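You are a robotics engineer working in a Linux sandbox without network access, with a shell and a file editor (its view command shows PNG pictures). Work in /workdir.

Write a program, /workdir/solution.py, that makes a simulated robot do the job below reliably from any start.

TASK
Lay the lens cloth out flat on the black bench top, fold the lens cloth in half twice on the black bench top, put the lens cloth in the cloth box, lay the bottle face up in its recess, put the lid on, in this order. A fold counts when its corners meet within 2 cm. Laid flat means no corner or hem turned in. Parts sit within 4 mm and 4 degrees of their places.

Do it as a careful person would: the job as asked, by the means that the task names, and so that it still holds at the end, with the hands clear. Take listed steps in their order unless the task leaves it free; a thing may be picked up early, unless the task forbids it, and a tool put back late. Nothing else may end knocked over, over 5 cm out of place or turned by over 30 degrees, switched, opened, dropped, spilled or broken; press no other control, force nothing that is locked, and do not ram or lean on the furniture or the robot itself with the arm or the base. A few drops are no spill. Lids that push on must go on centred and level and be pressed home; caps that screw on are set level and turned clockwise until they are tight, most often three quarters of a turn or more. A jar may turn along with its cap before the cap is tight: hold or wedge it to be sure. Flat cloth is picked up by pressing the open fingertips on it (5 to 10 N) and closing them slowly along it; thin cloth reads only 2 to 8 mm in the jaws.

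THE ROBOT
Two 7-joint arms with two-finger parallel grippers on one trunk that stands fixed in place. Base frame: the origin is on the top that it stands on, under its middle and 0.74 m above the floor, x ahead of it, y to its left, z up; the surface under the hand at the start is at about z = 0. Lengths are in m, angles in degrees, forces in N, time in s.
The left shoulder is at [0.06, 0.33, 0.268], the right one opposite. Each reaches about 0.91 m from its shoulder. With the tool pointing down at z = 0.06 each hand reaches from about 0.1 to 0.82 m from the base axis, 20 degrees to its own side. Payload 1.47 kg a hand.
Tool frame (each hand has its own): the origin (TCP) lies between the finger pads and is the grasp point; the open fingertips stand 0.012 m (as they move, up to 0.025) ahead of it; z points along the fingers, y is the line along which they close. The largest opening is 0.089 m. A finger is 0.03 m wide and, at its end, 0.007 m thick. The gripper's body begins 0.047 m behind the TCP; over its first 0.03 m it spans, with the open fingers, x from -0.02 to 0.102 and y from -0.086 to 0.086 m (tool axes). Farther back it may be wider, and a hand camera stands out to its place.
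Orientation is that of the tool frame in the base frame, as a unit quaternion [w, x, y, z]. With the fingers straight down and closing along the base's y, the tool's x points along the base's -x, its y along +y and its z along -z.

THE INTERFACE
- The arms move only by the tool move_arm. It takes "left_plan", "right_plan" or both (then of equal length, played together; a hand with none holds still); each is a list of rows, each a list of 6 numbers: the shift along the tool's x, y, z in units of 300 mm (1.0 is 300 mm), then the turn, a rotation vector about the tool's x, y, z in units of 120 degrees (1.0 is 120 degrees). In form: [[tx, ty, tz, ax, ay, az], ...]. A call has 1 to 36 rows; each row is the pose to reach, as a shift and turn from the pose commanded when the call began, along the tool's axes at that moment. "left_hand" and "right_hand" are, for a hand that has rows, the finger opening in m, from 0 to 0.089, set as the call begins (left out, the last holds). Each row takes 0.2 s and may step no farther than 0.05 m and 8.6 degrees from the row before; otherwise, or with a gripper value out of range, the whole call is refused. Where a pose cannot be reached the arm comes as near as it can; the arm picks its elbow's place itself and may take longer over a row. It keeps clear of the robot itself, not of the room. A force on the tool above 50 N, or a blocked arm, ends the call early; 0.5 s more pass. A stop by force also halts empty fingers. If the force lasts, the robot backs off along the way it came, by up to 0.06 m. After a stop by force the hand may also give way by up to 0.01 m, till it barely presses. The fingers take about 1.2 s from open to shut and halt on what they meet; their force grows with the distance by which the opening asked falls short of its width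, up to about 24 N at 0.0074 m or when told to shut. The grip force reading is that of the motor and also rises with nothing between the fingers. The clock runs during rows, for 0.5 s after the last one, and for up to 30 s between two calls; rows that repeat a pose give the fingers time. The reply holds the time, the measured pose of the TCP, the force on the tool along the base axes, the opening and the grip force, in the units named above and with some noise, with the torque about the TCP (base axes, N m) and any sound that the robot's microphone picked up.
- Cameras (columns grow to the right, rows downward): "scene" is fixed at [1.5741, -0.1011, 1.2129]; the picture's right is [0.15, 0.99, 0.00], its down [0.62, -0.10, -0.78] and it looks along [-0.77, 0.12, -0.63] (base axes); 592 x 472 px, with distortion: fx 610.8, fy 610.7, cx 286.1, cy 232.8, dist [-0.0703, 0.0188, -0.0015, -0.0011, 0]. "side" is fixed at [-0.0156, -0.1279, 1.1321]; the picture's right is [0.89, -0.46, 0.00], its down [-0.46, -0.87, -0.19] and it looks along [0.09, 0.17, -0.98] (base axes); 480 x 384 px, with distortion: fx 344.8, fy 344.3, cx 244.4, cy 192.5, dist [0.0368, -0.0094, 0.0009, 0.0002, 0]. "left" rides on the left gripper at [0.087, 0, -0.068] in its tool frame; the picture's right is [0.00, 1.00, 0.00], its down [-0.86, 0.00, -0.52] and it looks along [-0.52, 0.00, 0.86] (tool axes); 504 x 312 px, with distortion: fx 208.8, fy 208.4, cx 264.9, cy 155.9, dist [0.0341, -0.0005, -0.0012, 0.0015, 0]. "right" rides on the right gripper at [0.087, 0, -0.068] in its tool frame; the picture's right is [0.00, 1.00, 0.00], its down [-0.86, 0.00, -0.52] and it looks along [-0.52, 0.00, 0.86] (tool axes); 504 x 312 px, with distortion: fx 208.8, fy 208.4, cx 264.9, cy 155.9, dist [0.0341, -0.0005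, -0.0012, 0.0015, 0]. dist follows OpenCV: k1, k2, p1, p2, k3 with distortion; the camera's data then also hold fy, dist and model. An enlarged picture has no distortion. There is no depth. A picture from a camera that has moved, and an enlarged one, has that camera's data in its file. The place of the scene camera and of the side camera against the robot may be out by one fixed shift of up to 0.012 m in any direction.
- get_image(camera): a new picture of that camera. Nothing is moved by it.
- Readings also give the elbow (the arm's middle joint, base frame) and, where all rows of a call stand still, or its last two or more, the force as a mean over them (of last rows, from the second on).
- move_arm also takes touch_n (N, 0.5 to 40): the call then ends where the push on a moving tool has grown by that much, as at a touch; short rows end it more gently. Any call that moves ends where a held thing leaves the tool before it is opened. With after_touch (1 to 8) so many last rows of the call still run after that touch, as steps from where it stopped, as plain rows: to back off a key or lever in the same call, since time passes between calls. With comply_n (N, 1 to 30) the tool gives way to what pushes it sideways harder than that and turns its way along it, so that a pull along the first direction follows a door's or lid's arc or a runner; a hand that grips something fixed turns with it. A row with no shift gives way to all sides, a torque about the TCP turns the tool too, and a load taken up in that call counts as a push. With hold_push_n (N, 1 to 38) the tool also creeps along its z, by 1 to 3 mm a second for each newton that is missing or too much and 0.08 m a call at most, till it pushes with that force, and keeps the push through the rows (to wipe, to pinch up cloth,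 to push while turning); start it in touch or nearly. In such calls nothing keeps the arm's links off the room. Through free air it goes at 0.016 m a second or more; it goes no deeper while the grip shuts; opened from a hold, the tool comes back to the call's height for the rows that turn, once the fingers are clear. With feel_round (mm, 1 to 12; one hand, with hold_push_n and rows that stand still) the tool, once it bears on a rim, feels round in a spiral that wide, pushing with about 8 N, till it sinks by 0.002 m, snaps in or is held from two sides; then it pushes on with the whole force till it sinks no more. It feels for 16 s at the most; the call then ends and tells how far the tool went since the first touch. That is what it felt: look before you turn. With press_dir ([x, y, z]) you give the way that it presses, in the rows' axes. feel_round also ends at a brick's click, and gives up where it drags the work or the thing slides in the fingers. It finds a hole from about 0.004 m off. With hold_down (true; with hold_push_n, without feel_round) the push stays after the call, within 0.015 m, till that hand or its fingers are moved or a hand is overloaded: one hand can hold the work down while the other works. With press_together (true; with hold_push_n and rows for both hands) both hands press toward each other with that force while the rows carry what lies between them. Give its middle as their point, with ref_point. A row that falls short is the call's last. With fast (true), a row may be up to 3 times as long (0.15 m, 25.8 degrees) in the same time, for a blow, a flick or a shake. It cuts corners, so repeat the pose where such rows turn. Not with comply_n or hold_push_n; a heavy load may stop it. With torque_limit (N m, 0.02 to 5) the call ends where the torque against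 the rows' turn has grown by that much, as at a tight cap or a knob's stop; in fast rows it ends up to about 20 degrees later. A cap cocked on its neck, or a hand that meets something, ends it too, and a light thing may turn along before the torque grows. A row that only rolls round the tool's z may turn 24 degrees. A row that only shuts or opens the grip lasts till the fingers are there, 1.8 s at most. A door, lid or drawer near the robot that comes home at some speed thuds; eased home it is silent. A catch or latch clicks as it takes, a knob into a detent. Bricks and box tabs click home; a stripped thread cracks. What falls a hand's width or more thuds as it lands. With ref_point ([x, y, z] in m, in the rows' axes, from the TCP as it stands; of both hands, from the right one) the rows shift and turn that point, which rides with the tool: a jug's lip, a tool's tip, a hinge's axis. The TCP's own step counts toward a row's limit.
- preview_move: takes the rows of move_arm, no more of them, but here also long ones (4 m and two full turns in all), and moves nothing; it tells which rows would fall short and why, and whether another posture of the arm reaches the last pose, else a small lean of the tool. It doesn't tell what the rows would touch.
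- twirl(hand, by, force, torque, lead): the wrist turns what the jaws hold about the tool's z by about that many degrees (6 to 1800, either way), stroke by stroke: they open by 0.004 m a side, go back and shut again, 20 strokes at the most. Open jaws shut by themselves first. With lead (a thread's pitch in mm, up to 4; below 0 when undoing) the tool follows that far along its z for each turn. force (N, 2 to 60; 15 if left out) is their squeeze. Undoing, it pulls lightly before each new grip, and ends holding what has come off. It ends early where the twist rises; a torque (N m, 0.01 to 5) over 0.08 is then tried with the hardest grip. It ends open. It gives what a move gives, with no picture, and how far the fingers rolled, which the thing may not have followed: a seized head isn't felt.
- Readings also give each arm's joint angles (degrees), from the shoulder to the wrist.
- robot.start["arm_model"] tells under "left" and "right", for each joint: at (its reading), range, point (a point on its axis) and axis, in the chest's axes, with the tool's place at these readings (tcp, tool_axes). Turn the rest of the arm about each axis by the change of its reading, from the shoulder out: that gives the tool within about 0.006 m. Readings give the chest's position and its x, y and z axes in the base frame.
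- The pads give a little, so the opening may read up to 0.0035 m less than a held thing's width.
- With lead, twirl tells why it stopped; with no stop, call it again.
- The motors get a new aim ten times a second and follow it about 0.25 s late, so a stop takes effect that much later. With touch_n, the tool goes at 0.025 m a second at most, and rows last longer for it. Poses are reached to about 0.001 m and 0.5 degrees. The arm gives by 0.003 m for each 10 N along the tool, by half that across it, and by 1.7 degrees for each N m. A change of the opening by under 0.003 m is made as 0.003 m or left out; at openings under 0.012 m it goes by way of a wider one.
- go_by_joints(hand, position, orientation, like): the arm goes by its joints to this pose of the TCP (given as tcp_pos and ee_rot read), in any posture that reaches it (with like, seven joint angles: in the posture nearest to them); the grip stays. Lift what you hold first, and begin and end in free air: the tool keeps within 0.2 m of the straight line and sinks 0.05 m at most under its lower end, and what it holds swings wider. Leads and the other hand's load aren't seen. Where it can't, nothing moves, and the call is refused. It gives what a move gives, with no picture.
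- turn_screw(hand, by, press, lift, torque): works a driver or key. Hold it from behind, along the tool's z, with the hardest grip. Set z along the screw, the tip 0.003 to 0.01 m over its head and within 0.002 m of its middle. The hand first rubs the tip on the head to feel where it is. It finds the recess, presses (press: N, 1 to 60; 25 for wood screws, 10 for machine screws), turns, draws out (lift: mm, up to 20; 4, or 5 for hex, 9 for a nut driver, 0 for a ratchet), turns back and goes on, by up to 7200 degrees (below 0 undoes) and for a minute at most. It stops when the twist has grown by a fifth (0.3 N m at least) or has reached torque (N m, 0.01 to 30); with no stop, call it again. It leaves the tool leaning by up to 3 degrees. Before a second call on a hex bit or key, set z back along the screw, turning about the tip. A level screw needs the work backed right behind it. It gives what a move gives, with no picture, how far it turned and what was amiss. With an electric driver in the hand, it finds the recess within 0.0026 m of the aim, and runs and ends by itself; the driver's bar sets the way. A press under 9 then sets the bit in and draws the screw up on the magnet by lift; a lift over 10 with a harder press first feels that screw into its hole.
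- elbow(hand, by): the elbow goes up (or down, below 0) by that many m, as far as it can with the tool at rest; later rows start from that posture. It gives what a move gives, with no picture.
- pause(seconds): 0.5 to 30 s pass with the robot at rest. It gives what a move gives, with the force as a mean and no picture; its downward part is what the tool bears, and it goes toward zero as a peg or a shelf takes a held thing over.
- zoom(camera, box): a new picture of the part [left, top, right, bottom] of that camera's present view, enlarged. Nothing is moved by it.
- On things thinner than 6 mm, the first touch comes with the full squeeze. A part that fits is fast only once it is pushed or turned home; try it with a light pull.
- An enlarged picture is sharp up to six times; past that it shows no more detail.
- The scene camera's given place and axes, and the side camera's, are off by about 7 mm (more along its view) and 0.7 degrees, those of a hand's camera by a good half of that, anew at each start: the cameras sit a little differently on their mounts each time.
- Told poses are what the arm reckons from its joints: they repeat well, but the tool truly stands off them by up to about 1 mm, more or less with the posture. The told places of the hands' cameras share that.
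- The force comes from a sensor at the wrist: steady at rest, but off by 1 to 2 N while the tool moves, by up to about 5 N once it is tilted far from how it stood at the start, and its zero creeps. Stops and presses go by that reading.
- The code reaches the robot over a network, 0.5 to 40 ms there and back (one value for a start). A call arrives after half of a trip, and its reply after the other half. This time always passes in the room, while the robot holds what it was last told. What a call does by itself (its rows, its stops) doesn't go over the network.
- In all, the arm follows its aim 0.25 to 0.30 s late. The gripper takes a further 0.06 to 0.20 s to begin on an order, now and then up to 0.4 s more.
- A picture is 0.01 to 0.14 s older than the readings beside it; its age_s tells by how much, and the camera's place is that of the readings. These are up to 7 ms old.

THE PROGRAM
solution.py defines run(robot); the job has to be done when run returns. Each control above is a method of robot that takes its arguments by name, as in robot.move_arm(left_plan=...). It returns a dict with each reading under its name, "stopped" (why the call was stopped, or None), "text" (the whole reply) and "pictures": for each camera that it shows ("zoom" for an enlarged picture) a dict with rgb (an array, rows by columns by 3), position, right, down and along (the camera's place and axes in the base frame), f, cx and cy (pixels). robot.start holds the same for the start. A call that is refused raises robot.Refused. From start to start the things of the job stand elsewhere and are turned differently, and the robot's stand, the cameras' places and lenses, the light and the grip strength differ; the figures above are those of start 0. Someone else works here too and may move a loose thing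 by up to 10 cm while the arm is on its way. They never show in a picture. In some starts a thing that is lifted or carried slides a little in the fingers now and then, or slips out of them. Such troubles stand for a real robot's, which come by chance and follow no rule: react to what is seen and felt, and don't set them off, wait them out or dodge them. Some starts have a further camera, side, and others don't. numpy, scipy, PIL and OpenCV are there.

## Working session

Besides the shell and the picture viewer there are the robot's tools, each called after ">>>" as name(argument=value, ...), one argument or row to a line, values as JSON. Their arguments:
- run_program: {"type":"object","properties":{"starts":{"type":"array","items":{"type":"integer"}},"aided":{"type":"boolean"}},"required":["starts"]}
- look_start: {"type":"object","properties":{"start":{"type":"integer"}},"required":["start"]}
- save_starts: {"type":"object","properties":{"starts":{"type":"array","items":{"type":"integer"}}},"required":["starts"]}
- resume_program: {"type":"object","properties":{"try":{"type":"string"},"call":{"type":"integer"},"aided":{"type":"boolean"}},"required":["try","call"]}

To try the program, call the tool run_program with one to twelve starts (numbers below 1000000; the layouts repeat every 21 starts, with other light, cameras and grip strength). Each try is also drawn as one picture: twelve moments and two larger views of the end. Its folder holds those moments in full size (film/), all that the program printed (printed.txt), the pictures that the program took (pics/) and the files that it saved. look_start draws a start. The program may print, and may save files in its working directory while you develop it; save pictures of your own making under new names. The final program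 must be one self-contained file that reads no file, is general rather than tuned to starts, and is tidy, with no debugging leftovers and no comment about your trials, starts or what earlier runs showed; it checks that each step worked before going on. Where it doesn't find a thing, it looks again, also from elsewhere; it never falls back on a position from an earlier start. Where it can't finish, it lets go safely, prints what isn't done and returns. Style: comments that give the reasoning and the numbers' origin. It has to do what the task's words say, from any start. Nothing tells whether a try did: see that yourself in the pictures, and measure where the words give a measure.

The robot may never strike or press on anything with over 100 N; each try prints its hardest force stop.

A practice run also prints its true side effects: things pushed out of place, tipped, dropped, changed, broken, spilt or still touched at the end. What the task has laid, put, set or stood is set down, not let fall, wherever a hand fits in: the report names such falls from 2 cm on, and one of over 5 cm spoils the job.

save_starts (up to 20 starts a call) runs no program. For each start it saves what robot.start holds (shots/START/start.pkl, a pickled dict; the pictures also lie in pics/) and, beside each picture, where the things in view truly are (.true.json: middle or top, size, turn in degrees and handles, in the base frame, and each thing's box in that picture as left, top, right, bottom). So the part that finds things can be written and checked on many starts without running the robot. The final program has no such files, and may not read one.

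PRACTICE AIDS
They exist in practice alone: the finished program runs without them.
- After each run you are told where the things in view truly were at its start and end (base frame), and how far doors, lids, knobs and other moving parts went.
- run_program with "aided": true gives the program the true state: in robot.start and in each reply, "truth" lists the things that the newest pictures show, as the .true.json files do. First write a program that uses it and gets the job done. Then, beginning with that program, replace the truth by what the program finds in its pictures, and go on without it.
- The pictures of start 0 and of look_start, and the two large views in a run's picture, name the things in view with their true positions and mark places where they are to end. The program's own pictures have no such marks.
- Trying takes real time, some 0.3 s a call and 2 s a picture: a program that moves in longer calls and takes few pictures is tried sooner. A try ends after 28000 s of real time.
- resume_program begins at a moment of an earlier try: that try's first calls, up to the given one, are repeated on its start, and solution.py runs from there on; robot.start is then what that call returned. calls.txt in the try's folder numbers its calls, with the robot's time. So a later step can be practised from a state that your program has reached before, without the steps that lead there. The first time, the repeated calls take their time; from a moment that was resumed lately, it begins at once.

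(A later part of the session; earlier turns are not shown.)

```bash
cd /workdir && cat src/50_rigid.py src/60_job.py
```

```text
# ------------------------------------------------------------- rigid things
Grip = namedtuple("Grip", "take held put")  # the poses for closing, for the thing upright in the fingers, and for its goal


class Porter:
    """Finds and carries the box's lid and the bottle."""

    def __init__(self, arms, eyes):
        self.arms, self.eyes = arms, eyes
        self.things = arms.things

    def at_box(self, frame):
        return BOX in self.things and outside(frame[None, :2], self.things[BOX], *BOX.size[:2])[0] < 0.02

    def locate(self, thing, hand):
        """Measures where the thing now stands. If that hand does not find it, the other one searches."""
        guess = self.things.get(thing)
        lift = thing.seat[2] if guess is not None and self.at_box(guess) else 0.0
        for searcher in (hand, other(hand)):
            self.arms.park(other(searcher))
            try:
                seen = self.eyes.find(searcher, thing, guess, lift)
                self.things[thing] = seen.frame
                return seen
            except Trouble as trouble:
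                print(f"{searcher} hand: {trouble}")
        raise Trouble(f"the {thing.name} was not found")

    def accounts_for(self, view):
        """Whether all that is blue or green in the working area belongs to a thing at its known place.
        Left of the box lie other people's things."""
        low, high = (WALL_X + 0.01, self.things[BOX][1] - 0.95), (BENCH_FRONT - 0.01, self.things[BOX][1] + 0.22)
        for _, edge, _ in view.patches(is_blue, LID.top, 0.002) + view.patches(is_green, BOTTLE.top, 0.0006):
            away = np.min([outside(view.on_plane(edge, z), frame, *thing.size[:2])
                           for thing, frame in self.things.items() for z in (0, thing.size[2])], axis=0)
            inside = ((view.on_plane(edge, 0) > low) & (view.on_plane(edge, 0) < high)).all(axis=1)
            if inside.mean() > 0.6 and np.mean(inside & (away > 0.025)) > 0.15:
                return False
        return True

    def grips(self, hand, thing, seen, goals, floor):
        """Ways to take the thing and put it down at a goal, either way round, the best first. The hand
        leans as little as will do, and about the line of closing, so that the pads stay flat on the thing;
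        leaning away from the camera lets that see what is held. Only in a tight place does it close
        rolled or turned askew; the thing then falls into line with the pads as they meet it."""
        arm = self.arms.arm[hand]

        def roomy(q, margin=0.008):
            return self.arms.suits(hand, q, margin) and self.arms.suits(hand, raised(q, q[2] + 0.025), margin)

        def cost(grip):
            lean = grip.held[4:] @ towards(grip.held[3])
            return round(max(-lean, 3 * lean)), 2 * abs(grip.put[3] - grip.held[3]) + abs(grip.held[3] - arm.heading(grip.held))

        rough = thing is BOTTLE and floor == 0 and not self.at_box(seen.frame)
        liberties = product((0, 6, -6, 12, -12, 18, -18), (0, 18, -18, 35, -35)) if rough else [(0, 0)]
        for roll, askew in sorted(liberties, key=lambda degrees: 2.5 * abs(degrees[0]) + abs(degrees[1])):
            frame, holds = seen.frame + [0, 0, askew], []
            for lean, turn in product(range(-42, 34, 3), thing.turns):
                yaw = arm.yaw_near(frame, frame[2] + turn)
                held = pose(frame[:2], 0, yaw, lean * towards(yaw))
                held[2] = touch_height(held, thing.thickness) + thing.tips_at + seen.lift
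                take = held + np.r_[0, 0, 0, 0, roll * towards(yaw + 90)]
                holds += [(take, held)] * int(roomy(take))
            for goal in goals if rough and roll == askew == 0 else goals[:12]:
                grips = []
                for (take, held), flip in product(holds, (0, 180)):
                    put = raised(moved(held, frame, goal + [0, 0, flip]), held[2] - seen.lift + floor)
                    grips.append(Grip(take, held, np.r_[put[:3], arm.yaw_near(put, put[3]), put[4:]]))
                # the elbow drifts on the way to the box, which takes a further 8 mm of room
                free = (grip for grip in sorted(grips, key=cost) if roomy(grip.put, 0.016 if floor else 0.008))
                yield from islice(free, 1 if roll or askew else 8)

    def holds(self, hand, thing):
        return self.arms.rehearsing or abs(self.arms.opening(hand) - thing.thickness) < 0.004

    def pick_up(self, hand, thing, q, spare):
        """Closes the fingers on the thing, coming down with that much to spare between them."""
        arms = self.arms
        arms.hop(hand, arms.arm[hand].eased(raised(q, max(0.12, q[2] + 0.05))))
        arms.move({hand: raised(q, q[2] + 0.045)}, grip=thing.thickness + spare, rest=4)
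        if arms.move({hand: [raised(q, q[2] + 0.025), q]}, touch_n=6):
            raise Trouble(f"the fingers met something above the {thing.name}")
        arms.grip([hand], 0.0)
        if not self.holds(hand, thing):
            raise Slip(f"the {thing.name} is not in the fingers")

    def swing(self, hand, thing, goal):
        """Takes the held thing to the goal pose, at that pose's height. Beside the arm's column it goes
        round that, and it is turned mostly where it is the farthest from it."""
        arm = self.arms.arm[hand]
        pivot = np.r_[arm.shoulder[:2], 0]

        def to_front(q):
            excess = arm.heading(q) - np.clip(arm.heading(q), -45, 45)
            return [moved(q, pivot, pivot - [0, 0, turn]) for turn in np.linspace(0, excess, 1 + int(abs(excess) / 10 + 0.99))]

        out, back = to_front(raised(self.arms.at(hand), goal[2])), to_front(goal)[::-1]
        first, last = out[-1], back[0]
        turn = arm.yaw_near(last, last[3]) - first[3]
        across = []
        for t in np.linspace(0, 1, 3 + int(abs(turn) / 12))[1:-1]:
            share = t ** 2 if arm.radius(last) > arm.radius(first) else 1 - (1 - t) ** 2
            across.append(moved(first, np.r_[first[:2], 0], np.r_[first[:2] + t * (last - first)[:2], turn * share]))
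        for leg in (out, across + back) if len(out) > 1 else (out + across + back,):
            self.arms.move({hand: leg}, step=0.03, exact=thing is LID)
            self.arms.elbow_up(hand)
        if not self.holds(hand, thing):
            raise Slip(f"the {thing.name} has slipped")

    def lower(self, hand, q):
        """Lowers the held thing until it stands. Returns how far above q that is."""
        self.arms.move({hand: raised(q, q[2] + 0.02)}, exact=True, step=0.02)
        self.arms.move({hand: raised(q, q[2] - 0.006)}, exact=True, touch_n=5)
        return self.arms.at(hand)[2] - q[2]

    def seat(self, hand, thing, q):
        """Lowers the thing into its seat, which has some 3 mm of play. If it comes to stand high,
        on a rim, the hand tries 4 mm to each side, and stays where it got the lowest."""
        heights = {}
        for along, across in sorted(product((0, 0.004, -0.004), repeat=2), key=lambda step: np.hypot(*step)):
            offset = tuple(along * towards(q[3]) + across * towards(q[3] + 90))
            heights[offset] = self.lower(hand, shifted(q, offset))
            print("high", round(heights[offset], 4))
            if heights[offset] < thing.seated_within:
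                return
            self.arms.rise([hand], q[2] + 0.02, exact=True)
        self.lower(hand, shifted(q, min(heights, key=heights.get)))

    def release(self, hand, thing, spare):
        self.arms.grip([hand], thing.thickness + spare)
        self.arms.move({hand: raised(self.arms.at(hand), self.arms.at(hand)[2] + 0.02)})
        self.arms.rise([hand], 0.135)

    def _transfer(self, hand, thing, grip, from_box, to_box):
        arms = self.arms
        upright = touch_height(grip.held, thing.thickness) + thing.tips_at  # the TCP's height with the thing on the bench
        height = max(upright + (BOX.top + 0.01 if from_box or to_box else 0.045), grip.held[2] + 0.015)
        self.pick_up(hand, thing, grip.take, thing.spare_in_box if from_box else 0.03)
        self.swing(hand, thing, raised(grip.put, height))
        if to_box:
            self.seat(hand, thing, grip.put)
        else:
            self.lower(hand, grip.put)
        if to_box and thing is LID:
            arms.grip([hand], 0.0, rest=4, hold_push_n=15, press_dir=list(arms.frame(hand)[1].inv().apply([0, 0, -1])))
        self.release(hand, thing, thing.spare_in_box if to_box else 0.012)

    def carry(self, hand, thing, seen, goals):
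        """Takes the thing to the first of the goals for which all moves are free. Returns whether there was one."""
        arms = self.arms
        arms.park(other(hand))
        from_box, to_box = self.at_box(seen.frame), self.at_box(goals[0])
        seen = seen._replace(lift=seen.lift if from_box or seen.lift > 0.004 else 0.0)
        with arms.working_on(thing, *[BOX] * int(from_box or to_box)) as frames:
            for grip in islice(self.grips(hand, thing, seen, goals, thing.seat[2] * to_box), 150):
                if arms.can(self._transfer, hand, thing, grip, from_box, to_box):
                    try:
                        self._transfer(hand, thing, grip, from_box, to_box)
                    finally:
                        frames[thing] = np.r_[arms.at(hand)[:2], seen.frame[2] + arms.at(hand)[3] - grip.held[3]]
                        self._empty(hand, thing)
                    return True
        return False

    def _empty(self, hand, thing):
        """After a mishap: sets down what the hand still holds, right where it is, and clears the hand away."""
        arms = self.arms
        if arms.now[hand + "_grip_force"] > 5:
            if self.holds(hand, thing):
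                arms.move({hand: raised(arms.at(hand), TIPS_DOWN)}, touch_n=5)
            self.release(hand, thing, thing.spare_in_box)
        arms.rise([hand], 0.135)

    def shift(self, thing, goals, will_do):
        """Puts the thing on the bench at one of the goals, unless the place where it stands will do."""
        for _ in range(5):
            try:
                seen = self.locate(thing, self._nearer_hand(thing))
                if seen.lift < 0.004 and will_do(seen.frame):
                    return
                hand = self._nearer_hand(thing)
                if not any(self.carry(h, thing, seen, goals) for h in (hand, other(hand))):
                    break
            except Trouble as trouble:
                print(f"moving the {thing.name}: {trouble}")
        raise Trouble(f"the {thing.name} could not be moved")

    def _nearer_hand(self, thing):
        return "left" if self.things[thing][1] > 0 or self.at_box(self.things[thing]) else "right"

    def install(self, thing, middle):
        """Puts the thing on its seat at the box. Only the left hand reaches that from every start, so the
        thing first goes to the middle of the bench; there it also gets its turn."""
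        along, turn, floor = thing.seat
        for _ in range(6):
            try:
                spots = self._free_spots(thing, np.r_[middle, self.things[BOX][2] + turn])
                self.shift(thing, spots, lambda frame: any(dist(frame[:2], spot[:2]) < 0.02 and abs(wrap(frame[2] - spot[2], 180)) < 10
                                                           for spot in spots))
                box = self.locate(BOX, "left").frame
                goal = np.r_[box[:2] + along * towards(box[2]), box[2] + turn]
                if not self.carry("left", thing, self.locate(thing, "left"), [goal]):
                    raise Trouble("the way to the box is not free")
                seen = self.locate(thing, "left")
                print("seated", seen.frame - goal, seen.lift - floor)
                if seen.lift - floor < thing.seated_within and dist(seen.frame[:2], goal[:2]) < 0.012:
                    return
                print(f"the {thing.name} is not in its seat")
            except Trouble as trouble:
                print(f"placing the {thing.name}: {trouble}")
        raise Trouble(f"the {thing.name} would not go into its seat")

    def _free_spots(self, thing, wanted):
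        spots = [wanted + [x, y, 0] for y in (0, -0.04, 0.04, -0.1, 0.1) for x in (0, -0.04)]
        return [spot for spot in spots if all(apart(spot, thing.size, frame, t.size) > 0.03
                                              for t, frame in self.things.items() if t is not thing)] or [wanted]


# ---------------------------------------------------------------------- job
EMPTY = 0.001      # shut jaws read less than this only with nothing between them

OUT = 0.07         # the cloth is laid down so far ahead of its place, and then drawn back over the bench's edge

# How far inside a tip the fingers close, and from what opening. A small bite gets a single
# layer most often, a larger one holds more surely.
BITES = ((0.016, 0.04), (0.022, 0.05), (0.025, 0.07), (0.035, 0.06))


class Job:
    def __init__(self, robot):
        self.arms = Arms(robot)
        self.eyes = Eyes(self.arms)
        self.porter = Porter(self.arms, self.eyes)
        self.things = self.arms.things
        self.place = None
        self.surprises = 0
        self.last_spread = None

    # ------------------------------------------------------------ getting ready
    def survey(self):
        arms, eyes = self.arms, self.eyes
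        for hand, thing in (("left", BOX), ("right", LID)):
            self.park()
            self.things[thing] = eyes.calibrate(hand, thing, eyes.find(hand, thing).frame)
        self.porter.locate(BOTTLE, "right")

    @property
    def lane(self):
        """The y along which the folded cloth lies: there both hands can clamp it at the bench's edge."""
        return min(-0.06, self.place[1] + 0.02)

    def make_room(self):
        """Chooses the place for the flat cloth, and moves the bottle and the lid out of its way."""
        # That place is at the bench's front edge, clear of the box, and as nearly between the
        # shoulders as that allows, because both hands must work close to them.
        box_edge = corners_of(self.things[BOX], *BOX.size[:2])[:, 1].min()
        self.place = np.array([BENCH_FRONT - CLOTH / 2 - 0.01, min(0.0, box_edge - CLOTH / 2 - 0.04)])
        left, right = self.place[1] + CLOTH / 2 + 0.07, min(self.place[1] - CLOTH / 2 - 0.07, self.lane - 0.17)
        zone = (np.array([self.place[0] + 0.02, (left + right) / 2, 0]), (CLOTH + 0.11, left - right))
        lid_aside = np.array([0.385, right - LID.width / 2 - 0.01, 0])
        lid_goes = apart(self.things[LID], LID.size, *zone) < -0.005
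        taken = [zone] + [(lid_aside, np.add(LID.size, 0.02))] * int(lid_goes)

        def clear(frame, gap=0.0):
            return all(apart(frame, BOTTLE.size, *area) > gap for area in taken)

        bottle = self.things[BOTTLE]
        if not clear(bottle):
            # The room that is left lies round the right column; the bench ends 0.955 right of the box.
            arm = self.arms.arm["right"]
< truncated lines 272-474 >
... outline.points[tail]) @ left_of(unit(axis)))
        self.take(other(hand), outline.tip(beside[np.argmax(sideways)]), bites=BITES[1:])
        apex = 35 * SIDE[hand]
        middle = self.place - [0.055, 0.03 * (hand == "left")]

        def pair(half, ahead=0.22, z=0.32):
            return {h: pose(middle + ahead * towards(apex) + half * towards(apex + 90 * SIDE[h]), z, apex) for h in HANDS}

        arms.move({h: [raised(arms.at(h), 0.14), pair(0.13)[h]] for h in HANDS})
        half = self.stretch(pair, 0.13, 0.21)
        print("diagonal", round(2 * half, 3))
        arms.move({h: [pair(half, ahead, z)[h] for ahead, z in ((0.25, 0.29), (0.19, 0.24), (0.02, 0.07), (0, 0.04))] for h in HANDS})
        self.let_go(*HANDS)
        return arms.at(hand)[:2]

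    def hems(self, tips, flaws, nearly_flat):
        """The hems to lift the cloth by, the best first, each as ({hand: corner}, (way, quarter turns)). The cloth keeps the
        same face up, or the pinched corners would be left turned over: so it is laid towards the robot
        (way -1) or away from it (way 1) as it lies beyond the hem or before it. The corners that end at
        the front pass over the bench's edge, which cures most flaws."""
        choices = []
        for (i, left), (k, right) in permutations(enumerate(tips), 2):
            ahead = wrap(bearing(left.xy - right.xy) - 90)
            corners = {"left": left, "right": right}
            if not (0.25 - 0.03 * nearly_flat < dist(left.xy, right.xy) < 0.335 and abs(ahead) < 115
                    and all(self.pinchable(h, tip.xy + 0.02 * towards(tip.inward)) for h, tip in corners.items())):
                continue
            cramped = sum(max(0, 0.2 - self.arms.arm[h].radius(tip.xy)) for h, tip in corners.items())
            held = flaws[i] + flaws[k]
            free = sum(flaws) - held
            for way, left_over in {1: 0.2 * held + 0.7 * free, -1: 8 + held + 0.1 * free}.items():
                askew = [abs(wrap(tip.inward - ahead + SIDE[h] * (90 + 45 * way))) for h, tip in corners.items()]
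                if max(askew) < 34:
                    kind = way, round(ahead / 90)
                    cost = (left_over if nearly_flat else held) + 0.3 * sum(askew) + 0.03 * abs(ahead) + 200 * cramped
                    choices.append((cost + 25 * (kind == self.last_spread), corners, kind))  # what has just failed comes late
        return [choice[1:] for choice in sorted(choices, key=lambda choice: choice[0])]

    def spread(self, corners, way):
        """Lifts the cloth by two corners so that it hangs open, and lays it down."""
        arms = self.arms
        yaws = {}
        self.park()
        for hand in sorted(HANDS, key=lambda h: corners[h].xy[0]):
            inward = self.take(hand, corners[hand]).inward
            yaws[hand] = arms.at(hand)[3] + wrap(-SIDE[hand] * (90 + 45 * way) - inward)
        x, y = self.place

        def pair(half, ahead=0.05, z=0.345):
            # close to the shoulders the wrists lean forward, side by side
            lean = np.clip((0.06 - ahead) * 700 * z, 0, 42)
            return {h: pose((x + ahead, y + half * SIDE[h]), z, yaws[h], (lean, 0)) for h in HANDS}

        def go(*stops, **options):
            arms.move({h: [pair(half, *stop)[h] for stop in stops] for h in HANDS}, **options)

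        # the hem swings round its middle, so that the hands keep their distance
        askew = wrap(bearing(arms.at("left")[:2] - arms.at("right")[:2]) - 90)
        halfway = {h: (raised(arms.at(h), 0.09) + pair(0.12, 0.04, 0.2)[h]) / 2 for h in HANDS}
        middle = (halfway["left"][:2] + halfway["right"][:2]) / 2
        arms.move({h: [raised(arms.at(h), 0.09), np.r_[middle + 0.13 * towards(askew / 2 + 90 * SIDE[h]), halfway[h][2:]],
                       pair(0.12, 0.04, 0.2)[h], pair(0.115)[h]] for h in HANDS})
        half = self.stretch(pair, 0.115, 0.155)
        if way == 1:
            # The lower hem touches down at the square's other side. From there the hands come down at
            # 45 degrees, so the cloth is laid without sliding; then they draw it taut and let its corners drop.
            go((-0.175, 0.335), step=0.025, rest=4)
            go((-0.15, 0.305), (0.10, 0.05), (0.125, 0.036), (0.125 + OUT, 0.03), step=0.035)
            return self.let_go(*HANDS)
        # The cloth is let down before the bench and drawn up over its edge.
        go((0.215, 0.345), step=0.025, rest=3)
        go((0.215, 0.13), (0.15, 0.07), (-0.02, 0.045), (OUT - 0.125, 0.032), step=0.03)
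        outward = {h: 135 * SIDE[h] for h in HANDS}
        if arms.can(self.wipe_off, outward):
            self.wipe_off(outward)
        else:
            self.let_go(*HANDS)

    def press(self, hand, q, opening, force):
        """Sets the fingertips on the cloth at q and presses. The last millimetres go slowly, as the bench is hard."""
        arms, z = self.arms, touch_height(q, opening)
        if dist(arms.at(hand)[:2], q[:2]) > 0.05:
            arms.hop(hand, arms.arm[hand].eased(raised(q, 0.12)))
        if arms.at(hand)[2] > z + 0.02:
            arms.move({hand: [raised(q, 0.06), raised(q, z + 0.02)]}, grip=opening, rest=3)
            arms.move({hand: raised(q, z + 0.005)}, exact=True, touch_n=2)
        arms.move({hand: raised(q, z - 0.005)}, exact=True, step=0.0015, touch_n=2)
        arms.grip([hand], opening, rest=1, hold_push_n=force)

    def slide(self, hand, q, opening, by):
        """Draws the cloth over the bench, under fingertips that press on it at q."""
        self.press(hand, q, opening, 4)
        self.arms.move({hand: shifted(self.arms.at(hand), by)}, step=0.008, exact=True, hold_push_n=4)
        self.arms.rise([hand], 0.12)

    def upright(self, hand, xy, inward):
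        """A pose at xy in which the flat ends of both fingers bear on the cloth, one behind the other along inward."""
        q = self.arms.grasp_pose(hand, xy, self._closing_yaw(hand, xy, inward))
        if np.hypot(*q[4:]) > 5:
            raise Trouble("a leaning hand would rumple the corner")
        return q

    def tease(self, hand, tip, by):
        """Flattens a ridge behind a corner: the edge of the shut fingers pins the tip and draws it out by that much."""
        outward = towards(tip.inward + 180)
        self.slide(hand, self.upright(hand, tip.xy + 0.002 * outward, tip.inward), 0.0, by * outward)

    def knead(self, hand, corner, inward):
        """Flattens a tip that curls up. The cloth keeps a sharp crease until it is creased the other way: so the
        outer finger strokes the tip down and pins it, and the fingers raise a ridge behind it and smooth that out."""
        arms = self.arms
        q = self.upright(hand, corner + 0.026 * towards(inward), inward)
        hover = raised(q, touch_height(q, 0.04) + 0.005)
        behind = shifted(hover, 0.06 * towards(inward))  # clear of a tip that has flipped right over
        arms.hop(hand, raised(behind, 0.12))
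        arms.move({hand: [raised(behind, 0.045), behind]}, grip=0.04, rest=1)
        arms.move({hand: hover}, exact=True, step=0.012)
        self.press(hand, q, 0.04, 5)
        for opening in (0.012, 0.046):
            self._squeeze([hand], opening, hold_push_n=5)
        arms.rise([hand], 0.12)

    def withdraw(self, hand):
        """Opens the hand where it is, draws it back along its fingers and parks it."""
        arms = self.arms
        if arms.opening(hand) < 0.02:
            arms.grip([hand], 0.03)
        if arms.at(hand)[2] < 0.09:
            back = arms.at(hand) + np.r_[arms.frame(hand)[1].apply([0, 0, -0.045]), 0, 0, 0]
            arms.move({hand: [back, raised(back, 0.12)]}, step=0.02)
        arms.park(hand)

    def recover(self):
        """Clears the hands away. Cloth that hangs from them stays with one hand, which lays it on the bench."""
        bearers = [h for h in HANDS if self.holds(h) and self.arms.at(h)[2] > 0.07][:1]
        steps = [(self.withdraw, h) for h in HANDS if h not in bearers]
        steps += [(step, h) for h in bearers for step in (self.drape, self.withdraw)]
        for step, hand in steps + [(self.withdraw, h) for h in HANDS]:  # one hand may have been in the other's way
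            try:
                step(hand)
            except Trouble as trouble:
                print(f"clearing the {hand} hand: {trouble}")

    def park(self):
        try:
            self.arms.park("right", "left")
        except Trouble:
            self.arms.park("left", "right")

    def by_either_hand(self, hands, action, *args):
        """Does the action with the first of these hands that is free to. Returns whether one was."""
        for hand in hands:
            self.arms.park(other(hand))
            if self.arms.can(action, hand, *args):
                try:
                    action(hand, *args)
                    return True
                except Barred:
                    self.withdraw(hand)
        return False

    def inspect(self, outline, corner, inward):
        """The true tip at that corner of the outline, and its height. From over the cloth's middle a raised tip
        seems farther out than it is; a close view from another side shows by how much."""
        yaw = self._closing_yaw("right", corner, inward)
        try:
            outlines = outline, Outline(self.eyes.look("right", corner, 0.21, 0.08, yaw, yaw + 180))
        except Barred:
            outlines = outline, outline
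        tips = [o.farthest(inward + 180, corner).xy for o in outlines]
        slants = [(tip - o.eye[:2]) / o.eye[2] for tip, o in zip(tips, outlines)]
        base = slants[0] - slants[1]
        height = max(0, (tips[0] - tips[1]) @ base / max(base @ base, 0.1))
        return Tip(tips[1] - height * slants[1], inward, 90), height

    def tend(self, outline, fit, tries):
        """Looks closely at each corner, and mends the first that needs it and has not been tried thrice. Returns
        None if it has touched one, else the corners' flaws (1 is as much as a fold can bear)."""
        flaws = []
        for corner in fit.corners:
            inward, which = bearing(fit.frame[:2] - corner), tuple(corner > fit.frame[:2])
            self.arms.park("left")
            tip, height = self.inspect(outline, corner, inward)
            short = (tip.xy - corner) @ towards(inward)
            print("corner", corner, round(short * 1000), round(height * 1000))
            flaws.append(max(short / 0.011, height / 0.012))
            if flaws[-1] > 0.82 and tries[which] < 3:
                tries[which] += 1
                curled = height > 0.0098 or short > 0.02
                mend = (self.knead, corner, inward) if curled else (self.tease, tip, short - 0.001)
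                if self.by_either_hand(HANDS[::-1], *mend):
                    return None
        return np.array(flaws)

    def draw(self, outline, by):
        """Draws the cloth that far over the bench, by the side that goes ahead, so that it stays flat.
        Returns whether a hand was free to."""
        offsets = outline.points - outline.middle
        in_line = np.abs(offsets @ left_of(unit(by))) < 0.04
        lead = outline.middle + ((offsets[in_line] @ unit(by)).max() - 0.05) * unit(by)
        by = by + 0.008 * unit(by)  # what the cloth lags behind the fingers

        def pull(hand):
            end = self.arms.grasp_pose(hand, lead + by, bearing(by) + 180)
            self.slide(hand, shifted(end, -by), 0.07, by)

        return self.by_either_hand(HANDS[::1 if lead[1] < 0 else -1], pull)

    def bring_in(self, outline, fit, tries):
        """Draws the cloth back from the bench's edge or, if it lies open, to its place. Returns whether it did."""
        by = self.place - fit.frame[:2]
        if outline.points[:, 0].max() > BENCH_FRONT - 0.002:
            near = outline.points[np.abs(outline.points[:, 1] - outline.middle[1]) < 0.04, 0].min()
            back = np.clip(near - self.place[0] + CLOTH / 2, 0.012, 0.12)
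            by = np.array([-back, np.clip(self.place[1] - outline.middle[1], -back / 3, back / 3)])
        elif outline.share < 0.88 or np.hypot(*by) < 0.025 + 0.015 * tries["draw"]:
            return False
        tries["draw"] += 1
        return tries["draw"] <= 4 and self.draw(outline, by)

    def lay_anew(self, outline, fit, flaws, sure):
        """Spreads the cloth by its most promising hem. sure: where a true corner is known to lie, or None.
        Returns whether there was a hem."""
        nearly_flat = outline.share > 0.88
        if nearly_flat:
            tips = [Tip(outline.nearest(corner), bearing(fit.frame[:2] - corner), 90) for corner in fit.corners]
            flaws = 20 * np.clip(flaws - 0.7, 0, 2)
        else:
            tips = [tip for tip in outline.tips(130) if tip.angle > 30]
            flaws = [0 if sure is not None and dist(tip.xy, sure) < 0.05 else abs(tip.angle - 90) + 10 for tip in tips]
        self.park()
        for corners, kind in self.hems(tips, flaws, nearly_flat):
            if self.arms.can(self.spread, corners, kind[0]):
                print("way", *kind)
                self.last_spread = kind
                self.spread(corners, kind[0])
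                return True
        return False

    def flatten(self):
        """Works until the cloth lies flat. Returns its frame."""
        sure, share_before, spreads, tries = None, 0.4, 0, Counter()
        for _ in range(90):
            try:
                outline = self.see_cloth()
                fit = outline.fit(CLOTH, CLOTH)
                print(f"share {outline.share:.2f} stray {fit.stray:.3f} {(fit.gaps*1000).round()} {(fit.excess*1000).round()}")
                if self.bring_in(outline, fit, tries):
                    continue
                # A corner that is turned in by as little as 2 cm leaves a gap of 14 mm.
                flaws = fit.gaps / 0.011
                if fit.gaps.max() < 0.03 and max(fit.stray, *np.abs(fit.excess)) < 0.022:
                    flaws = self.tend(outline, fit, tries)
                    if flaws is None:
                        continue
                    # Each handling leaves creases of its own, so the demand eases a little with time.
                    if max(*flaws, fit.stray / 0.009, *np.abs(fit.excess) / 0.013) < min(1 + 0.04 * spreads, 1.3):
                        return fit.frame
                # Spreading goes on as long as it opens the cloth further, but not for ever.
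                spreads += 1
                promising = sure is not None or (outline.share > min(0.75, share_before + 0.05) and spreads % 9 > 0)
                known, sure, share_before, tries = sure, None, outline.share, Counter()
                if not (promising and self.lay_anew(outline, fit, flaws, known)):
                    sure, self.last_spread = self.unfurl(outline), None
            except Trouble as trouble:
                print(f"laying the cloth flat: {trouble}")
                self.recover()
        raise Trouble("the cloth would not lie flat")
```

```bash
cd /workdir && cat src/70_fold.py src/80_run.py dev/full.py dev/devlog.py mk.sh
```

```text
# ------------------------------------------------------------------ folding
HALF = CLOTH / 2
BOX_FLOOR = 0.004
OVERHANG = 0.032     # so much of the folded cloth juts over the bench's edge to be taken by its faces
ASKEW = 55           # the fingers come at a corner by so many degrees from the side: only so can they lie level
BITE = OVERHANG - 0.004
INSET = {"left": 0.016, "right": 0.025}  # how far from the cloth's side the fingertips reach in


def clamp_pose(hand, point, slope, yaw=0.0, opening=0.0):
    """The pose of a hand that holds a front corner of the cloth, which rises into the jaws by slope
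    degrees. The point is that corner of the lower fingertip which lies deepest under the cloth."""
    side = SIDE[hand]
    upright = rotation(pose((0, 0), 0, side * (ASKEW - 90), 90 * towards(side * ASKEW)))
    rot = Rot.from_euler("yz", [-slope, yaw], degrees=True) * upright
    length = TIPS_DOWN - 0.055 + np.sqrt(0.055 ** 2 - (opening / 2 - 0.0085) ** 2)  # the fingers swing on links
    return pose_of(point - rot.apply([-0.015, -side * opening / 2, length]), rot)


class Folder(Job):
    """A pinch from above gets the top layer only. So once the cloth is folded, it is slid over the
    bench's edge, and all layers are clamped there by their faces."""

    def at_edge(self, hand, y, stops, opening, **options):
        """Moves the lower fingertip through these stops (beyond the bench's edge, above its top)."""
        way = [clamp_pose(hand, np.array([BENCH_FRONT + out, y, z]), 10, 0, opening) for out, z in stops]
        if dist(self.arms.at(hand)[:3], way[0][:3]) > 0.12:
            self.arms.hop(hand, self.arms.arm[hand].eased(raised(way[0], 0.11)))
        self.arms.move({hand: way}, grip=opening, exact=True, **options)

    def shelf(self, y):
        """Sets the left hand's lower finger before the edge, so that the loose corners slide on to it and do not droop."""
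        self.at_edge("left", y, [(0.02, 0.03)], 0.04, rest=3)
        self.at_edge("left", y, [(0.015, -0.005), (0.003, -0.005)], 0.04, step=0.02)

    def scoop(self, hand, y):
        """Brings the lower finger up under the drooping edge of the cloth."""
        self.at_edge(hand, y, [(0.045, 0.02)], 0.07, rest=2)
        self.at_edge(hand, y, [(0.045, -0.04), (0.005, -0.04)], 0.07, step=0.025)
        self.at_edge(hand, y, [(0.005, -0.028), (0.012, -0.012), (0.012, 0.002), (0.004, 0.002)], 0.07, step=0.01)

    def clamp(self, hand, y, layers):
        """Closes the upper finger down on the lower one, in steps, so that the lower one stays put.
        If it misses a layer, the cloth is scooped up again."""
        for attempt in range(3):
            if attempt:
                self.at_edge(hand, y, [(0.004, 0.002)], 0.04)
                self.at_edge(hand, y, [(0.045, 0.002)], 0.04, step=0.015)
                self.scoop(hand, y)
            for opening in (0.055, 0.04, 0.03, 0.016, 0.0):
                if opening < self.arms.opening(hand) + 0.002:
                    self.at_edge(hand, y, [(0.004, 0.002)], opening, rest=1 if opening else 3)
            print("clamp", hand, self.arms.opening(hand))
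            # each layer adds some 0.9 mm, give or take half of that; far more is a bunch
            if self.arms.rehearsing or 0.0004 + 0.0007 * layers < self.arms.opening(hand) < 0.008:
                return
        raise Trouble("not all layers are in the fingers")

    def unclamp(self, hands, outward):
        arms = self.arms
        arms.grip(hands, 0.016)
        arms.move({h: [shifted(raised(arms.at(h), arms.at(h)[2] + up), out * outward) for out, up in ((0.035, 0.02), (0.035, 0.08))]
                   for h in hands}, step=0.015)

    def first_fold(self, frame):
        """Pinches both ends of the middle line and lifts it, so that the halves hang side by side with
        their hems level, and lays them down together."""
        arms = self.arms
        line = wrap(frame[2], 90)
        middle = frame[:2] + 0.003 * towards(line + 90)  # the half that comes to lie on top gains twice as much
        spots = {h: (middle + (HALF - 0.02) * SIDE[h] * towards(line), line) for h in HANDS}
        self.park()
        for h in ("right", "left"):
            arms.hop(h, raised(arms.grasp_pose(h, *spots[h]), 0.12))
        if not self.pinch(spots, 0.04):
            raise Slip("the cloth could not be pinched")
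        half = dist(arms.at("left")[:2], arms.at("right")[:2]) / 2

        def pair(along, z):
            return {h: pose((BENCH_FRONT - 0.012 - HALF + half * SIDE[h], self.lane - along), z) for h in HANDS}

        arms.rise(HANDS, HALF + 0.04, step=0.02)
        arms.move(pair(-HALF / 2 - 0.05, HALF + 0.03), step=0.02, rest=3)
        course = [(-HALF / 2 - 0.015, HALF - 0.01), (HALF / 2 - 0.075, 0.05), (HALF / 2 - 0.015, 0.034)]
        arms.move({h: [pair(along, z)[h] for along, z in course] for h in HANDS}, step=0.025)
        arms.grip(HANDS, 0.014)  # opened wider, the inner fingers would push the top layer along
        arms.move({h: [pair(HALF / 2 - 0.005, z)[h] for z in (0.06, 0.14)] for h in HANDS}, step=0.02)

    def second_fold(self, frame):
        """Clamps the front end, trails the cloth on to the bench so that its other end lies at the front,
        and lays the held end on that."""
        arms = self.arms
        hems, _, _, crease = corners_of(np.r_[frame[:2], wrap(frame[2], 180)], CLOTH, HALF)
        lane = hems[1] - HALF / 2
        self.park()
        self.shelf(hems[1] - INSET["left"])
        # pressed next to the crease, both layers move as one
        self.press("right", pose(crease + [-0.045, 0.042], 0), 0.06, 4)
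        arms.move({"right": shifted(arms.at("right"), [BENCH_FRONT + OVERHANG - hems[0], 0])}, step=0.005, exact=True, hold_push_n=4)
        arms.rise(["right"], 0.12)
        self.clamp("left", hems[1] - INSET["left"], 2)
        self.scoop("right", hems[1] - HALF + INSET["right"])
        self.clamp("right", hems[1] - HALF + INSET["right"], 2)

        def go(*stops, y=lane, yaw=0.0, **options):
            arms.move({h: [clamp_pose(h, np.r_[(x, y) + (HALF / 2 - INSET[h]) * towards(yaw + 90 * SIDE[h]), z], slope, yaw)
                           for x, z, slope in stops] for h in HANDS}, exact=True, **options)

        edge, hang = BENCH_FRONT, CLOTH - BITE
        go((edge - 0.005, 0.04, 35), (edge - 0.03, 0.1, 60), (edge - 0.05, 0.18, 80), (edge - 0.03, hang + 0.03, 90), step=0.025)
        go((edge + 0.02, hang + 0.02, 90), step=0.015, rest=2)
        go((edge + 0.02, hang - 0.02, 90), (edge - 0.10, 0.19, 90), (edge - 0.16, 0.17, 84), step=0.025)
        for back, slope in ((0.196, 80), (0.216, 77), (0.236, 74), (0.256, 70)):  # until the far end is on the bench
            go((edge - back, 0.16, slope), step=0.02, rest=1)
            points = Outline(self.eyes.snap("right", np.array([edge - 0.07, lane, 0]), 0.12)).points
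            if points[:, 0].max() < edge - 0.002:
                break
        end = points[(np.abs(points[:, 1] - lane) < 0.055) & (points[:, 0] > points[:, 0].max() - 0.03)]
        slope, x = np.polyfit(end[:, 1] - lane, end[:, 0], 1)
        sides = points[np.abs(points[:, 0] - x + 0.04) < 0.01, 1]
        y, yaw = (sides.min() + sides.max()) / 2, -np.degrees(np.arctan(slope))
        print("end", np.array([x, y, yaw, np.ptp(sides)]))
        # In the box the upper layers will fall back along the diagonal; they get half of that as a head start.
        go((x - 0.13, 0.125, 80), (x - 0.055, 0.05, 50), (x - BITE - 0.002, 0.02, 40), y=y + 0.007, yaw=yaw, step=0.02)
        self.unclamp(HANDS, towards(yaw))

    def stow(self, frame):
        """Clamps the four loose corners, so that the folded cloth hangs by its diagonal, and trails it into the box."""
        arms = self.arms
        box = self.porter.locate(BOX, "left").frame
        self.park()
        y = max(corners_of(frame, HALF, HALF), key=sum)[1]
        self.shelf(y - INSET["left"])
        # Folded twice it is stiff enough to be pushed by its back, which keeps the layers together.
        q = pose((frame[0] - HALF / 2 - 0.035, frame[1]), 0.04, 0)
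        arms.hop("right", raised(q, 0.12))
        arms.move({"right": raised(q, 0.03)}, grip=0.08, rest=2)
        arms.move({"right": raised(q, 0.005)}, exact=True, touch_n=3)
        q = raised(arms.at("right"), arms.at("right")[2] + 0.001)
        arms.move({"right": [q, np.r_[BENCH_FRONT + OVERHANG - HALF - 0.005, q[1:]]]}, step=0.008, exact=True)
        self.clamp("left", y - INSET["left"], 4)
        back = shifted(arms.at("right"), [-0.01, 0])
        arms.move({"right": [back, raised(back, 0.12)]})
        arms.park("right")
        corner, diagonal = np.array([BENCH_FRONT + OVERHANG, y]), HALF * np.sqrt(2)
        hang = diagonal - 0.03
        # the clamp is a little off the diagonal, so the trail is too
        middle, way = box[:2] + (COMPARTMENT + 0.007) * towards(box[2]) - 0.009 * towards(box[2] + 90), box[2] + 50

        def over(along, z, tilt=0.0):
            return tip_pose(middle + along * towards(way), z + BOX_FLOOR, way - 90, tilt * towards(way))

        arms.move({"left": [tip_pose(corner - back * towards(45), z, ASKEW - 90, tilt * towards(ASKEW))
                            for back, z, tilt in ((0.04, 0.04, 55), (0.09, 0.12, 20), (0.14, hang + 0.02, 0), (0.14, hang + 0.08, 0))]}, step=0.02)
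        arms.move({"left": over(-0.06, hang + 0.08)}, step=0.02, rest=2)
        with arms.working_on(BOX):
            arms.move({"left": over(-0.115, hang + 0.015)}, step=0.015, rest=1)
            arms.move({"left": [over(-0.10, hang - 0.01), over(0.03, 0.06, 15), over(diagonal / 2 - 0.037, 0.025, 20)]}, step=0.015)
            arms.grip(["left"], 0.016)
            arms.move({"left": [over(diagonal / 2 - 0.027, z, 20) for z in (0.06, 0.12)]}, step=0.015)

    def check_fold(self, outline, length, width):
        """The frame of a well folded cloth of that size. Layers that miss each other make the outline
        too large, and corners that are turned in leave a gap."""
        fit = outline.fit(length, width)
        print("fold", fit.frame, round(fit.stray, 4), (fit.gaps * 1000).round(), (fit.excess * 1000).round())
        if max(fit.stray, *fit.gaps, *fit.excess) > 0.0135 or fit.excess.min() < -0.02:
            raise Trouble("the fold is not neat")
        return fit.frame

    def see_fold(self, length):
        """The frame of the cloth, folded to that length, once all of it lies on the bench."""
        place = np.array([BENCH_FRONT - 0.015 - length / 2, self.lane])
        outline = self.see_cloth(place, 0.42)
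        if outline.points[:, 0].max() > BENCH_FRONT + 0.002:
            self.draw(outline, np.array([min(place[0] - length / 2 - outline.points[:, 0].min(), -0.01), 0]))
            outline = self.see_cloth(place, 0.42)
        frame = self.check_fold(outline, length, HALF)
        if abs(wrap(frame[2], 90 if length == HALF else 180)) > 10:
            raise Trouble("the fold does not face the bench's edge")
        return frame

    def from_fold(self, length, step):
        """Checks the fold and does the next step. A mishap at the edge mostly leaves the fold as it was."""
        for _ in range(3):
            frame = self.see_fold(length)
            try:
                return step(frame)
            except Trouble as trouble:
                print(f"taking up the folded cloth: {trouble}")
                self.recover()
        raise Trouble("the folded cloth could not be taken up")

    def see_stowed(self):
        box = self.porter.locate(BOX, "left").frame
        middle = box[:2] + COMPARTMENT * towards(box[2])
        frame = self.check_fold(Outline(self.eyes.look("left", middle, 0.36, 0.16, box[2]), BOX_FLOOR + 0.006), HALF, HALF)
        print("stowed", frame[:2] - middle)
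        if dist(frame[:2], middle) > 0.03:
            raise Trouble("the cloth is not in its compartment")

    def pack_cloth(self):
        for _ in range(5):
            frame = self.flatten()
            try:
                self.first_fold(frame)
                self.from_fold(CLOTH, self.second_fold)
                self.from_fold(HALF, self.stow)
                return self.see_stowed()
            except Trouble as trouble:
                print(f"folding the cloth: {trouble}")
                self.recover()
        raise Trouble("the cloth would not fold")

    def pack_bottle(self):
        self.porter.install(BOTTLE, self.place)
        del self.things[BOTTLE]

    def close_box(self):
        self.porter.install(LID, self.place - [0, 0.02])


def run(robot):
    job = Folder(robot)
    steps = [("finding the things", job.survey), ("making room", job.make_room),
             ("laying out, folding and packing the cloth", job.pack_cloth),
             ("packing the bottle", job.pack_bottle), ("putting the lid on", job.close_box)]
    for done, (_, step) in enumerate(steps):
        try:
            step()
        except (Trouble, robot.Refused) as trouble:
            print(f"Stopped, as {trouble}. Not done: {'; '.join(name for name, _ in steps[done:])}.")
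            break
    job.recover()
CAP=1700
def instrument(J):
    r=J.arms.robot
    watch(J,['unfurl','spread','tend','knead','tease','draw','take_stock','first_fold','second_fold','stow','pack_bottle','close_box'])
    f0=J.check_fold
    def chk(*a):
        if 'lens cloth' in r.truth:
            c=TC(r); D=np.linalg.norm(c[:,None]-c[None],axis=2)
            m=np.sort(D,axis=1)[:,1].max() if a[1]>0.2 else D.max()
            print('TRUE miss %.3f'%m); log(c)
            if m<0.04 and c[:,1].mean()<J.things[BOX][1]-0.12:
                for p in ([c[c[:,0].argmax()],c[c[:,0].argmin()]] if a[1]>0.2 else [c.mean(axis=0)]):
                    try: J.eyes.look('right',p[:2],0.2,0.05,-45,0,-90); log('CLOSE',r.n)
                    except Trouble: pass
        return f0(*a)
    J.check_fold=chk
def main(r):
    J=Folder(r); J.survey(); instrument(J)
    J.make_room(); save(J)
    J.pack_cloth(); J.pack_bottle(); J.close_box(); J.recover()
    print('DONE',r.n,r.t)
# ---- development only
import time, pickle, builtins
np.set_printoptions(precision=3, suppress=True, linewidth=200)
_log=open('log.txt','w',buffering=1)
def log(*a): builtins.print(*a,file=_log)
CAP=1e9
class Spy:
    def __init__(s,robot):
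        s._r=robot; s.start=dict(robot.start); s.Refused=robot.Refused; s.t0=time.time(); s.n=0; s.truth={}; s.k=0; s.t=0
        if 'arm_model' not in s.start:
            s.start['arm_model']=ARM_MODEL
        s._truth(s.start)
    def _truth(s,r):
        for t in r.get('truth') or []:
            if 'centre' in t: s.truth[t['name']]=t
    def __getattr__(s,name):
        def call(**kw):
            if s.t>CAP: raise SystemError('cap')
            r=getattr(s._r,name)(**kw); s.n+=1; s._truth(r); s.t=r.get('time',s.t)
            hs=[h for h in HANDS if h+'_plan' in kw or kw.get('hand')==h]
            log('[#%d %.0fs real %.0f] %s'%(s.n,s.t,time.time()-s.t0,name),{k:(len(v) if k.endswith('plan') else v) for k,v in kw.items() if k not in('position','orientation','like','hand')})
            if name!='preview_move':
              for h in hs:
                w,x,y,z=r[h+'_ee_rot']
                log('    ',h,pose_of(r[h+'_tcp_pos'],Rot.from_quat([x,y,z,w])),'F',r[h+'_force'],'w',r[h+'_gripper_width'],r[h+'_grip_force'],'j',[int(x) for x in r[h+'_joint angles']])
            extra=[l for l in r['text'].split('\n') if not l.startswith(('time:','left_','right_','chest','left joints allow','right joints allow','stops so far','hardest press'))]
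            if extra and hs: log('   !!',extra)
            if name=='zoom': s.keep(kw['camera'],r['pictures']['zoom'])
            return r
        return call
    def cloth(s):
        t=s.truth.get('lens cloth')
        if t: log('   cloth',t['own_corners'],t['lies_open'],'top',t['top_z'])
        return t
    def keep(s,name,pic,marks=(),z=0.):
        t=s.cloth(); im=pic['rgb'].copy()
        if t:
            for i,u in enumerate(project(pic,t['own_corners'])):
                if np.abs(u).max()<3000:
                    cv2.putText(im,str(i),(int(u[0])+3,int(u[1])),0,0.6,(255,0,0),2); cv2.circle(im,(int(u[0]),int(u[1])),2,(255,0,0),-1)
        for m in marks:
            u=project(pic,[m[0],m[1],z]); cv2.circle(im,(int(u[0]),int(u[1])),5,(0,0,255),2)
        s.k=s.n
        cv2.imwrite('s%03d_%s.png'%(s.k,name),im[:,:,::-1])
        pickle.dump((pic,dict(s.truth)),open('s%03d_%s.pkl'%(s.k,name),'wb'))
ARM_MODEL= {'left': {'at': [69.17, -42.2, -40.83, 129.87, -26.18, 85.11, -141.07], 'range': [[-175.0, 175.0], [-116.0, 118.0], [-175.0, 175.0], [-3.0, 181.0], [-175.0, 175.0], [-95.0, 178.0], [-175.0, 175.0]], 'point': [[0.06, 0.33, 0.0], [0.06, 0.33, 0.0], [-0.01, 0.514, 0.2171], [0.0326, 0.4987, 0.2438], [0.3241, 0.3071, 0.284], [0.3241, 0.3071, 0.284], [0.3833, 0.2593, 0.1871]], 'axis': [[0.0, 0.0, -1.0], [0.9347, 0.3555, 0.0], [0.2388, -0.6278, -0.7408], [0.535, 0.7217, -0.4392], [-0.7751, 0.6262, 0.0848], [0.6285, 0.7778, 0.0004], [-0.0006, -0.0001, 1.0]], 'slides': [False, False, False, False, False, False, False], 'tcp': [0.3833, 0.2593, 0.0373], 'tool_axes': [[-1.0, 0.0002, -0.0006], [0.0002, 1.0, 0.0001], [0.0006, 0.0001, -1.0]]}, 'right': {'at': [50.14, -17.7, -12.27, 114.66, -3.75, 82.61, -141.08], 'range': [[-175.0, 175.0], [-116.0, 118.0], [-175.0, 175.0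], [-3.0, 181.0], [-175.0, 175.0], [-95.0, 178.0], [-175.0, 175.0]], 'point': [[0.06, -0.33, 0.0], [0.06, -0.33, 0.0], [0.0029, -0.3984, 0.2792], [0.0428, -0.368, 0.2948], [0.318, -0.1524, 0.3278], [0.318, -0.1524, 0.3278], [0.3772, -0.1046, 0.2308]], 'axis': [[0.0, 0.0, 1.0], [-0.7676, 0.641, 0.0], [-0.1948, -0.2333, 0.9527], [-0.6202, 0.7817, 0.0646], [0.7718, 0.6229, -0.1276], [-0.6281, 0.7781, -0.0003], [0.001, 0.0004, -1.0]], 'slides': [False, False, False, False, False, False, False], 'tcp': [0.3774, -0.1045, 0.081], 'tool_axes': [[-1.0, 0.0002, -0.001], [0.0002, 1.0, 0.0004], [0.001, 0.0004, -1.0]]}}

def project(pic,X):
    d=(np.asarray(X,float)-pic['position'])@np.array([pic['right'],pic['down'],pic['along']]).T
    z=np.maximum(d[...,2],1e-6)
    return np.stack([pic['cx']+pic['f']*d[...,0]/z,pic['cy']+pic['f']*d[...,1]/z],-1)
def run(robot):
    try: main(Spy(robot))
    except Exception as e:
        import traceback; log(traceback.format_exc()); builtins.print('EXC',repr(e)[:100])
def print(*a):
    log('PRINT',*a)
    if not str(a[0]).startswith(('corner','share','trail','diagonal','clamp','end','high','fold ','stowed','seated')) and a[0]!='fold': builtins.print(*a,end=' | ')
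def save(J): pickle.dump((J.eyes.error,J.eyes.cast,(J.things[BOX],J.things[LID],J.things[BOTTLE],J.place)),open('err.pkl','wb'))
def resume(r):
    J=Folder(r); e,c,t=STATE
    J.eyes.error={k:np.array(v) for k,v in e.items()}; J.eyes.cast={k:np.array(v) for k,v in c.items()}
    J.things[BOX],J.things[LID],J.things[BOTTLE],J.place=[np.array(x) for x in t]; save(J)
    return J
def watch(J,names):
    r=J.arms.robot
    for n in names:
        def w(n=n,f=getattr(J,n)):
            def g(*a,**k):
                if not J.arms.rehearsing: log('BEGIN',n,r.n); builtins.print('%s#%d'%(n,r.n),end=' ')
                return f(*a,**k)
            return g
        setattr(J,n,w())
    f0=J.see_cloth
    def see(*a,**k):
        o=f0(*a,**k); t=r.truth.get('lens cloth')
        if t: log('STATE',r.n,t['lies_open'])
        return o
    J.see_cloth=see
def TC(r): return np.array(r.truth['lens cloth']['own_corners'])
def side(r,p,rad=0.14,tag=None):
    pic=r.start['pictures']['scene'] if 'scene' in r.start['pictures'] else r.get_image(camera='scene')['pictures']['scene']
    u=project(pic,p); d=pic['f']*rad/dist(pic['position'],p)
    r.zoom(camera='scene',box=[int(u[0]-d),int(u[1]-d),int(u[0]+d),int(u[1]+d)])
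def stack(r,tag):
    c=TC(r); print(tag,'#%d'%r.n,(c*1000).round().astype(int).tolist(),'top',r.truth['lens cloth']['top_z'])
#!/bin/bash
cat src/*.py > solution.py
[ -n "$1" ] && cat dev/devlog.py $1 >> solution.py
if [ -n "$2" ]; then python3 - >> solution.py <<P
import pickle,numpy as np
e,c,t=pickle.load(open('runs/$2/err.pkl','rb'))
f=lambda d:{k:np.array(v).tolist() for k,v in d.items()}
print('STATE=',(f(e),f(c),[np.array(x).tolist() for x in t]))
P
fi
python3 -c "import ast;ast.parse(open('solution.py').read())"
```

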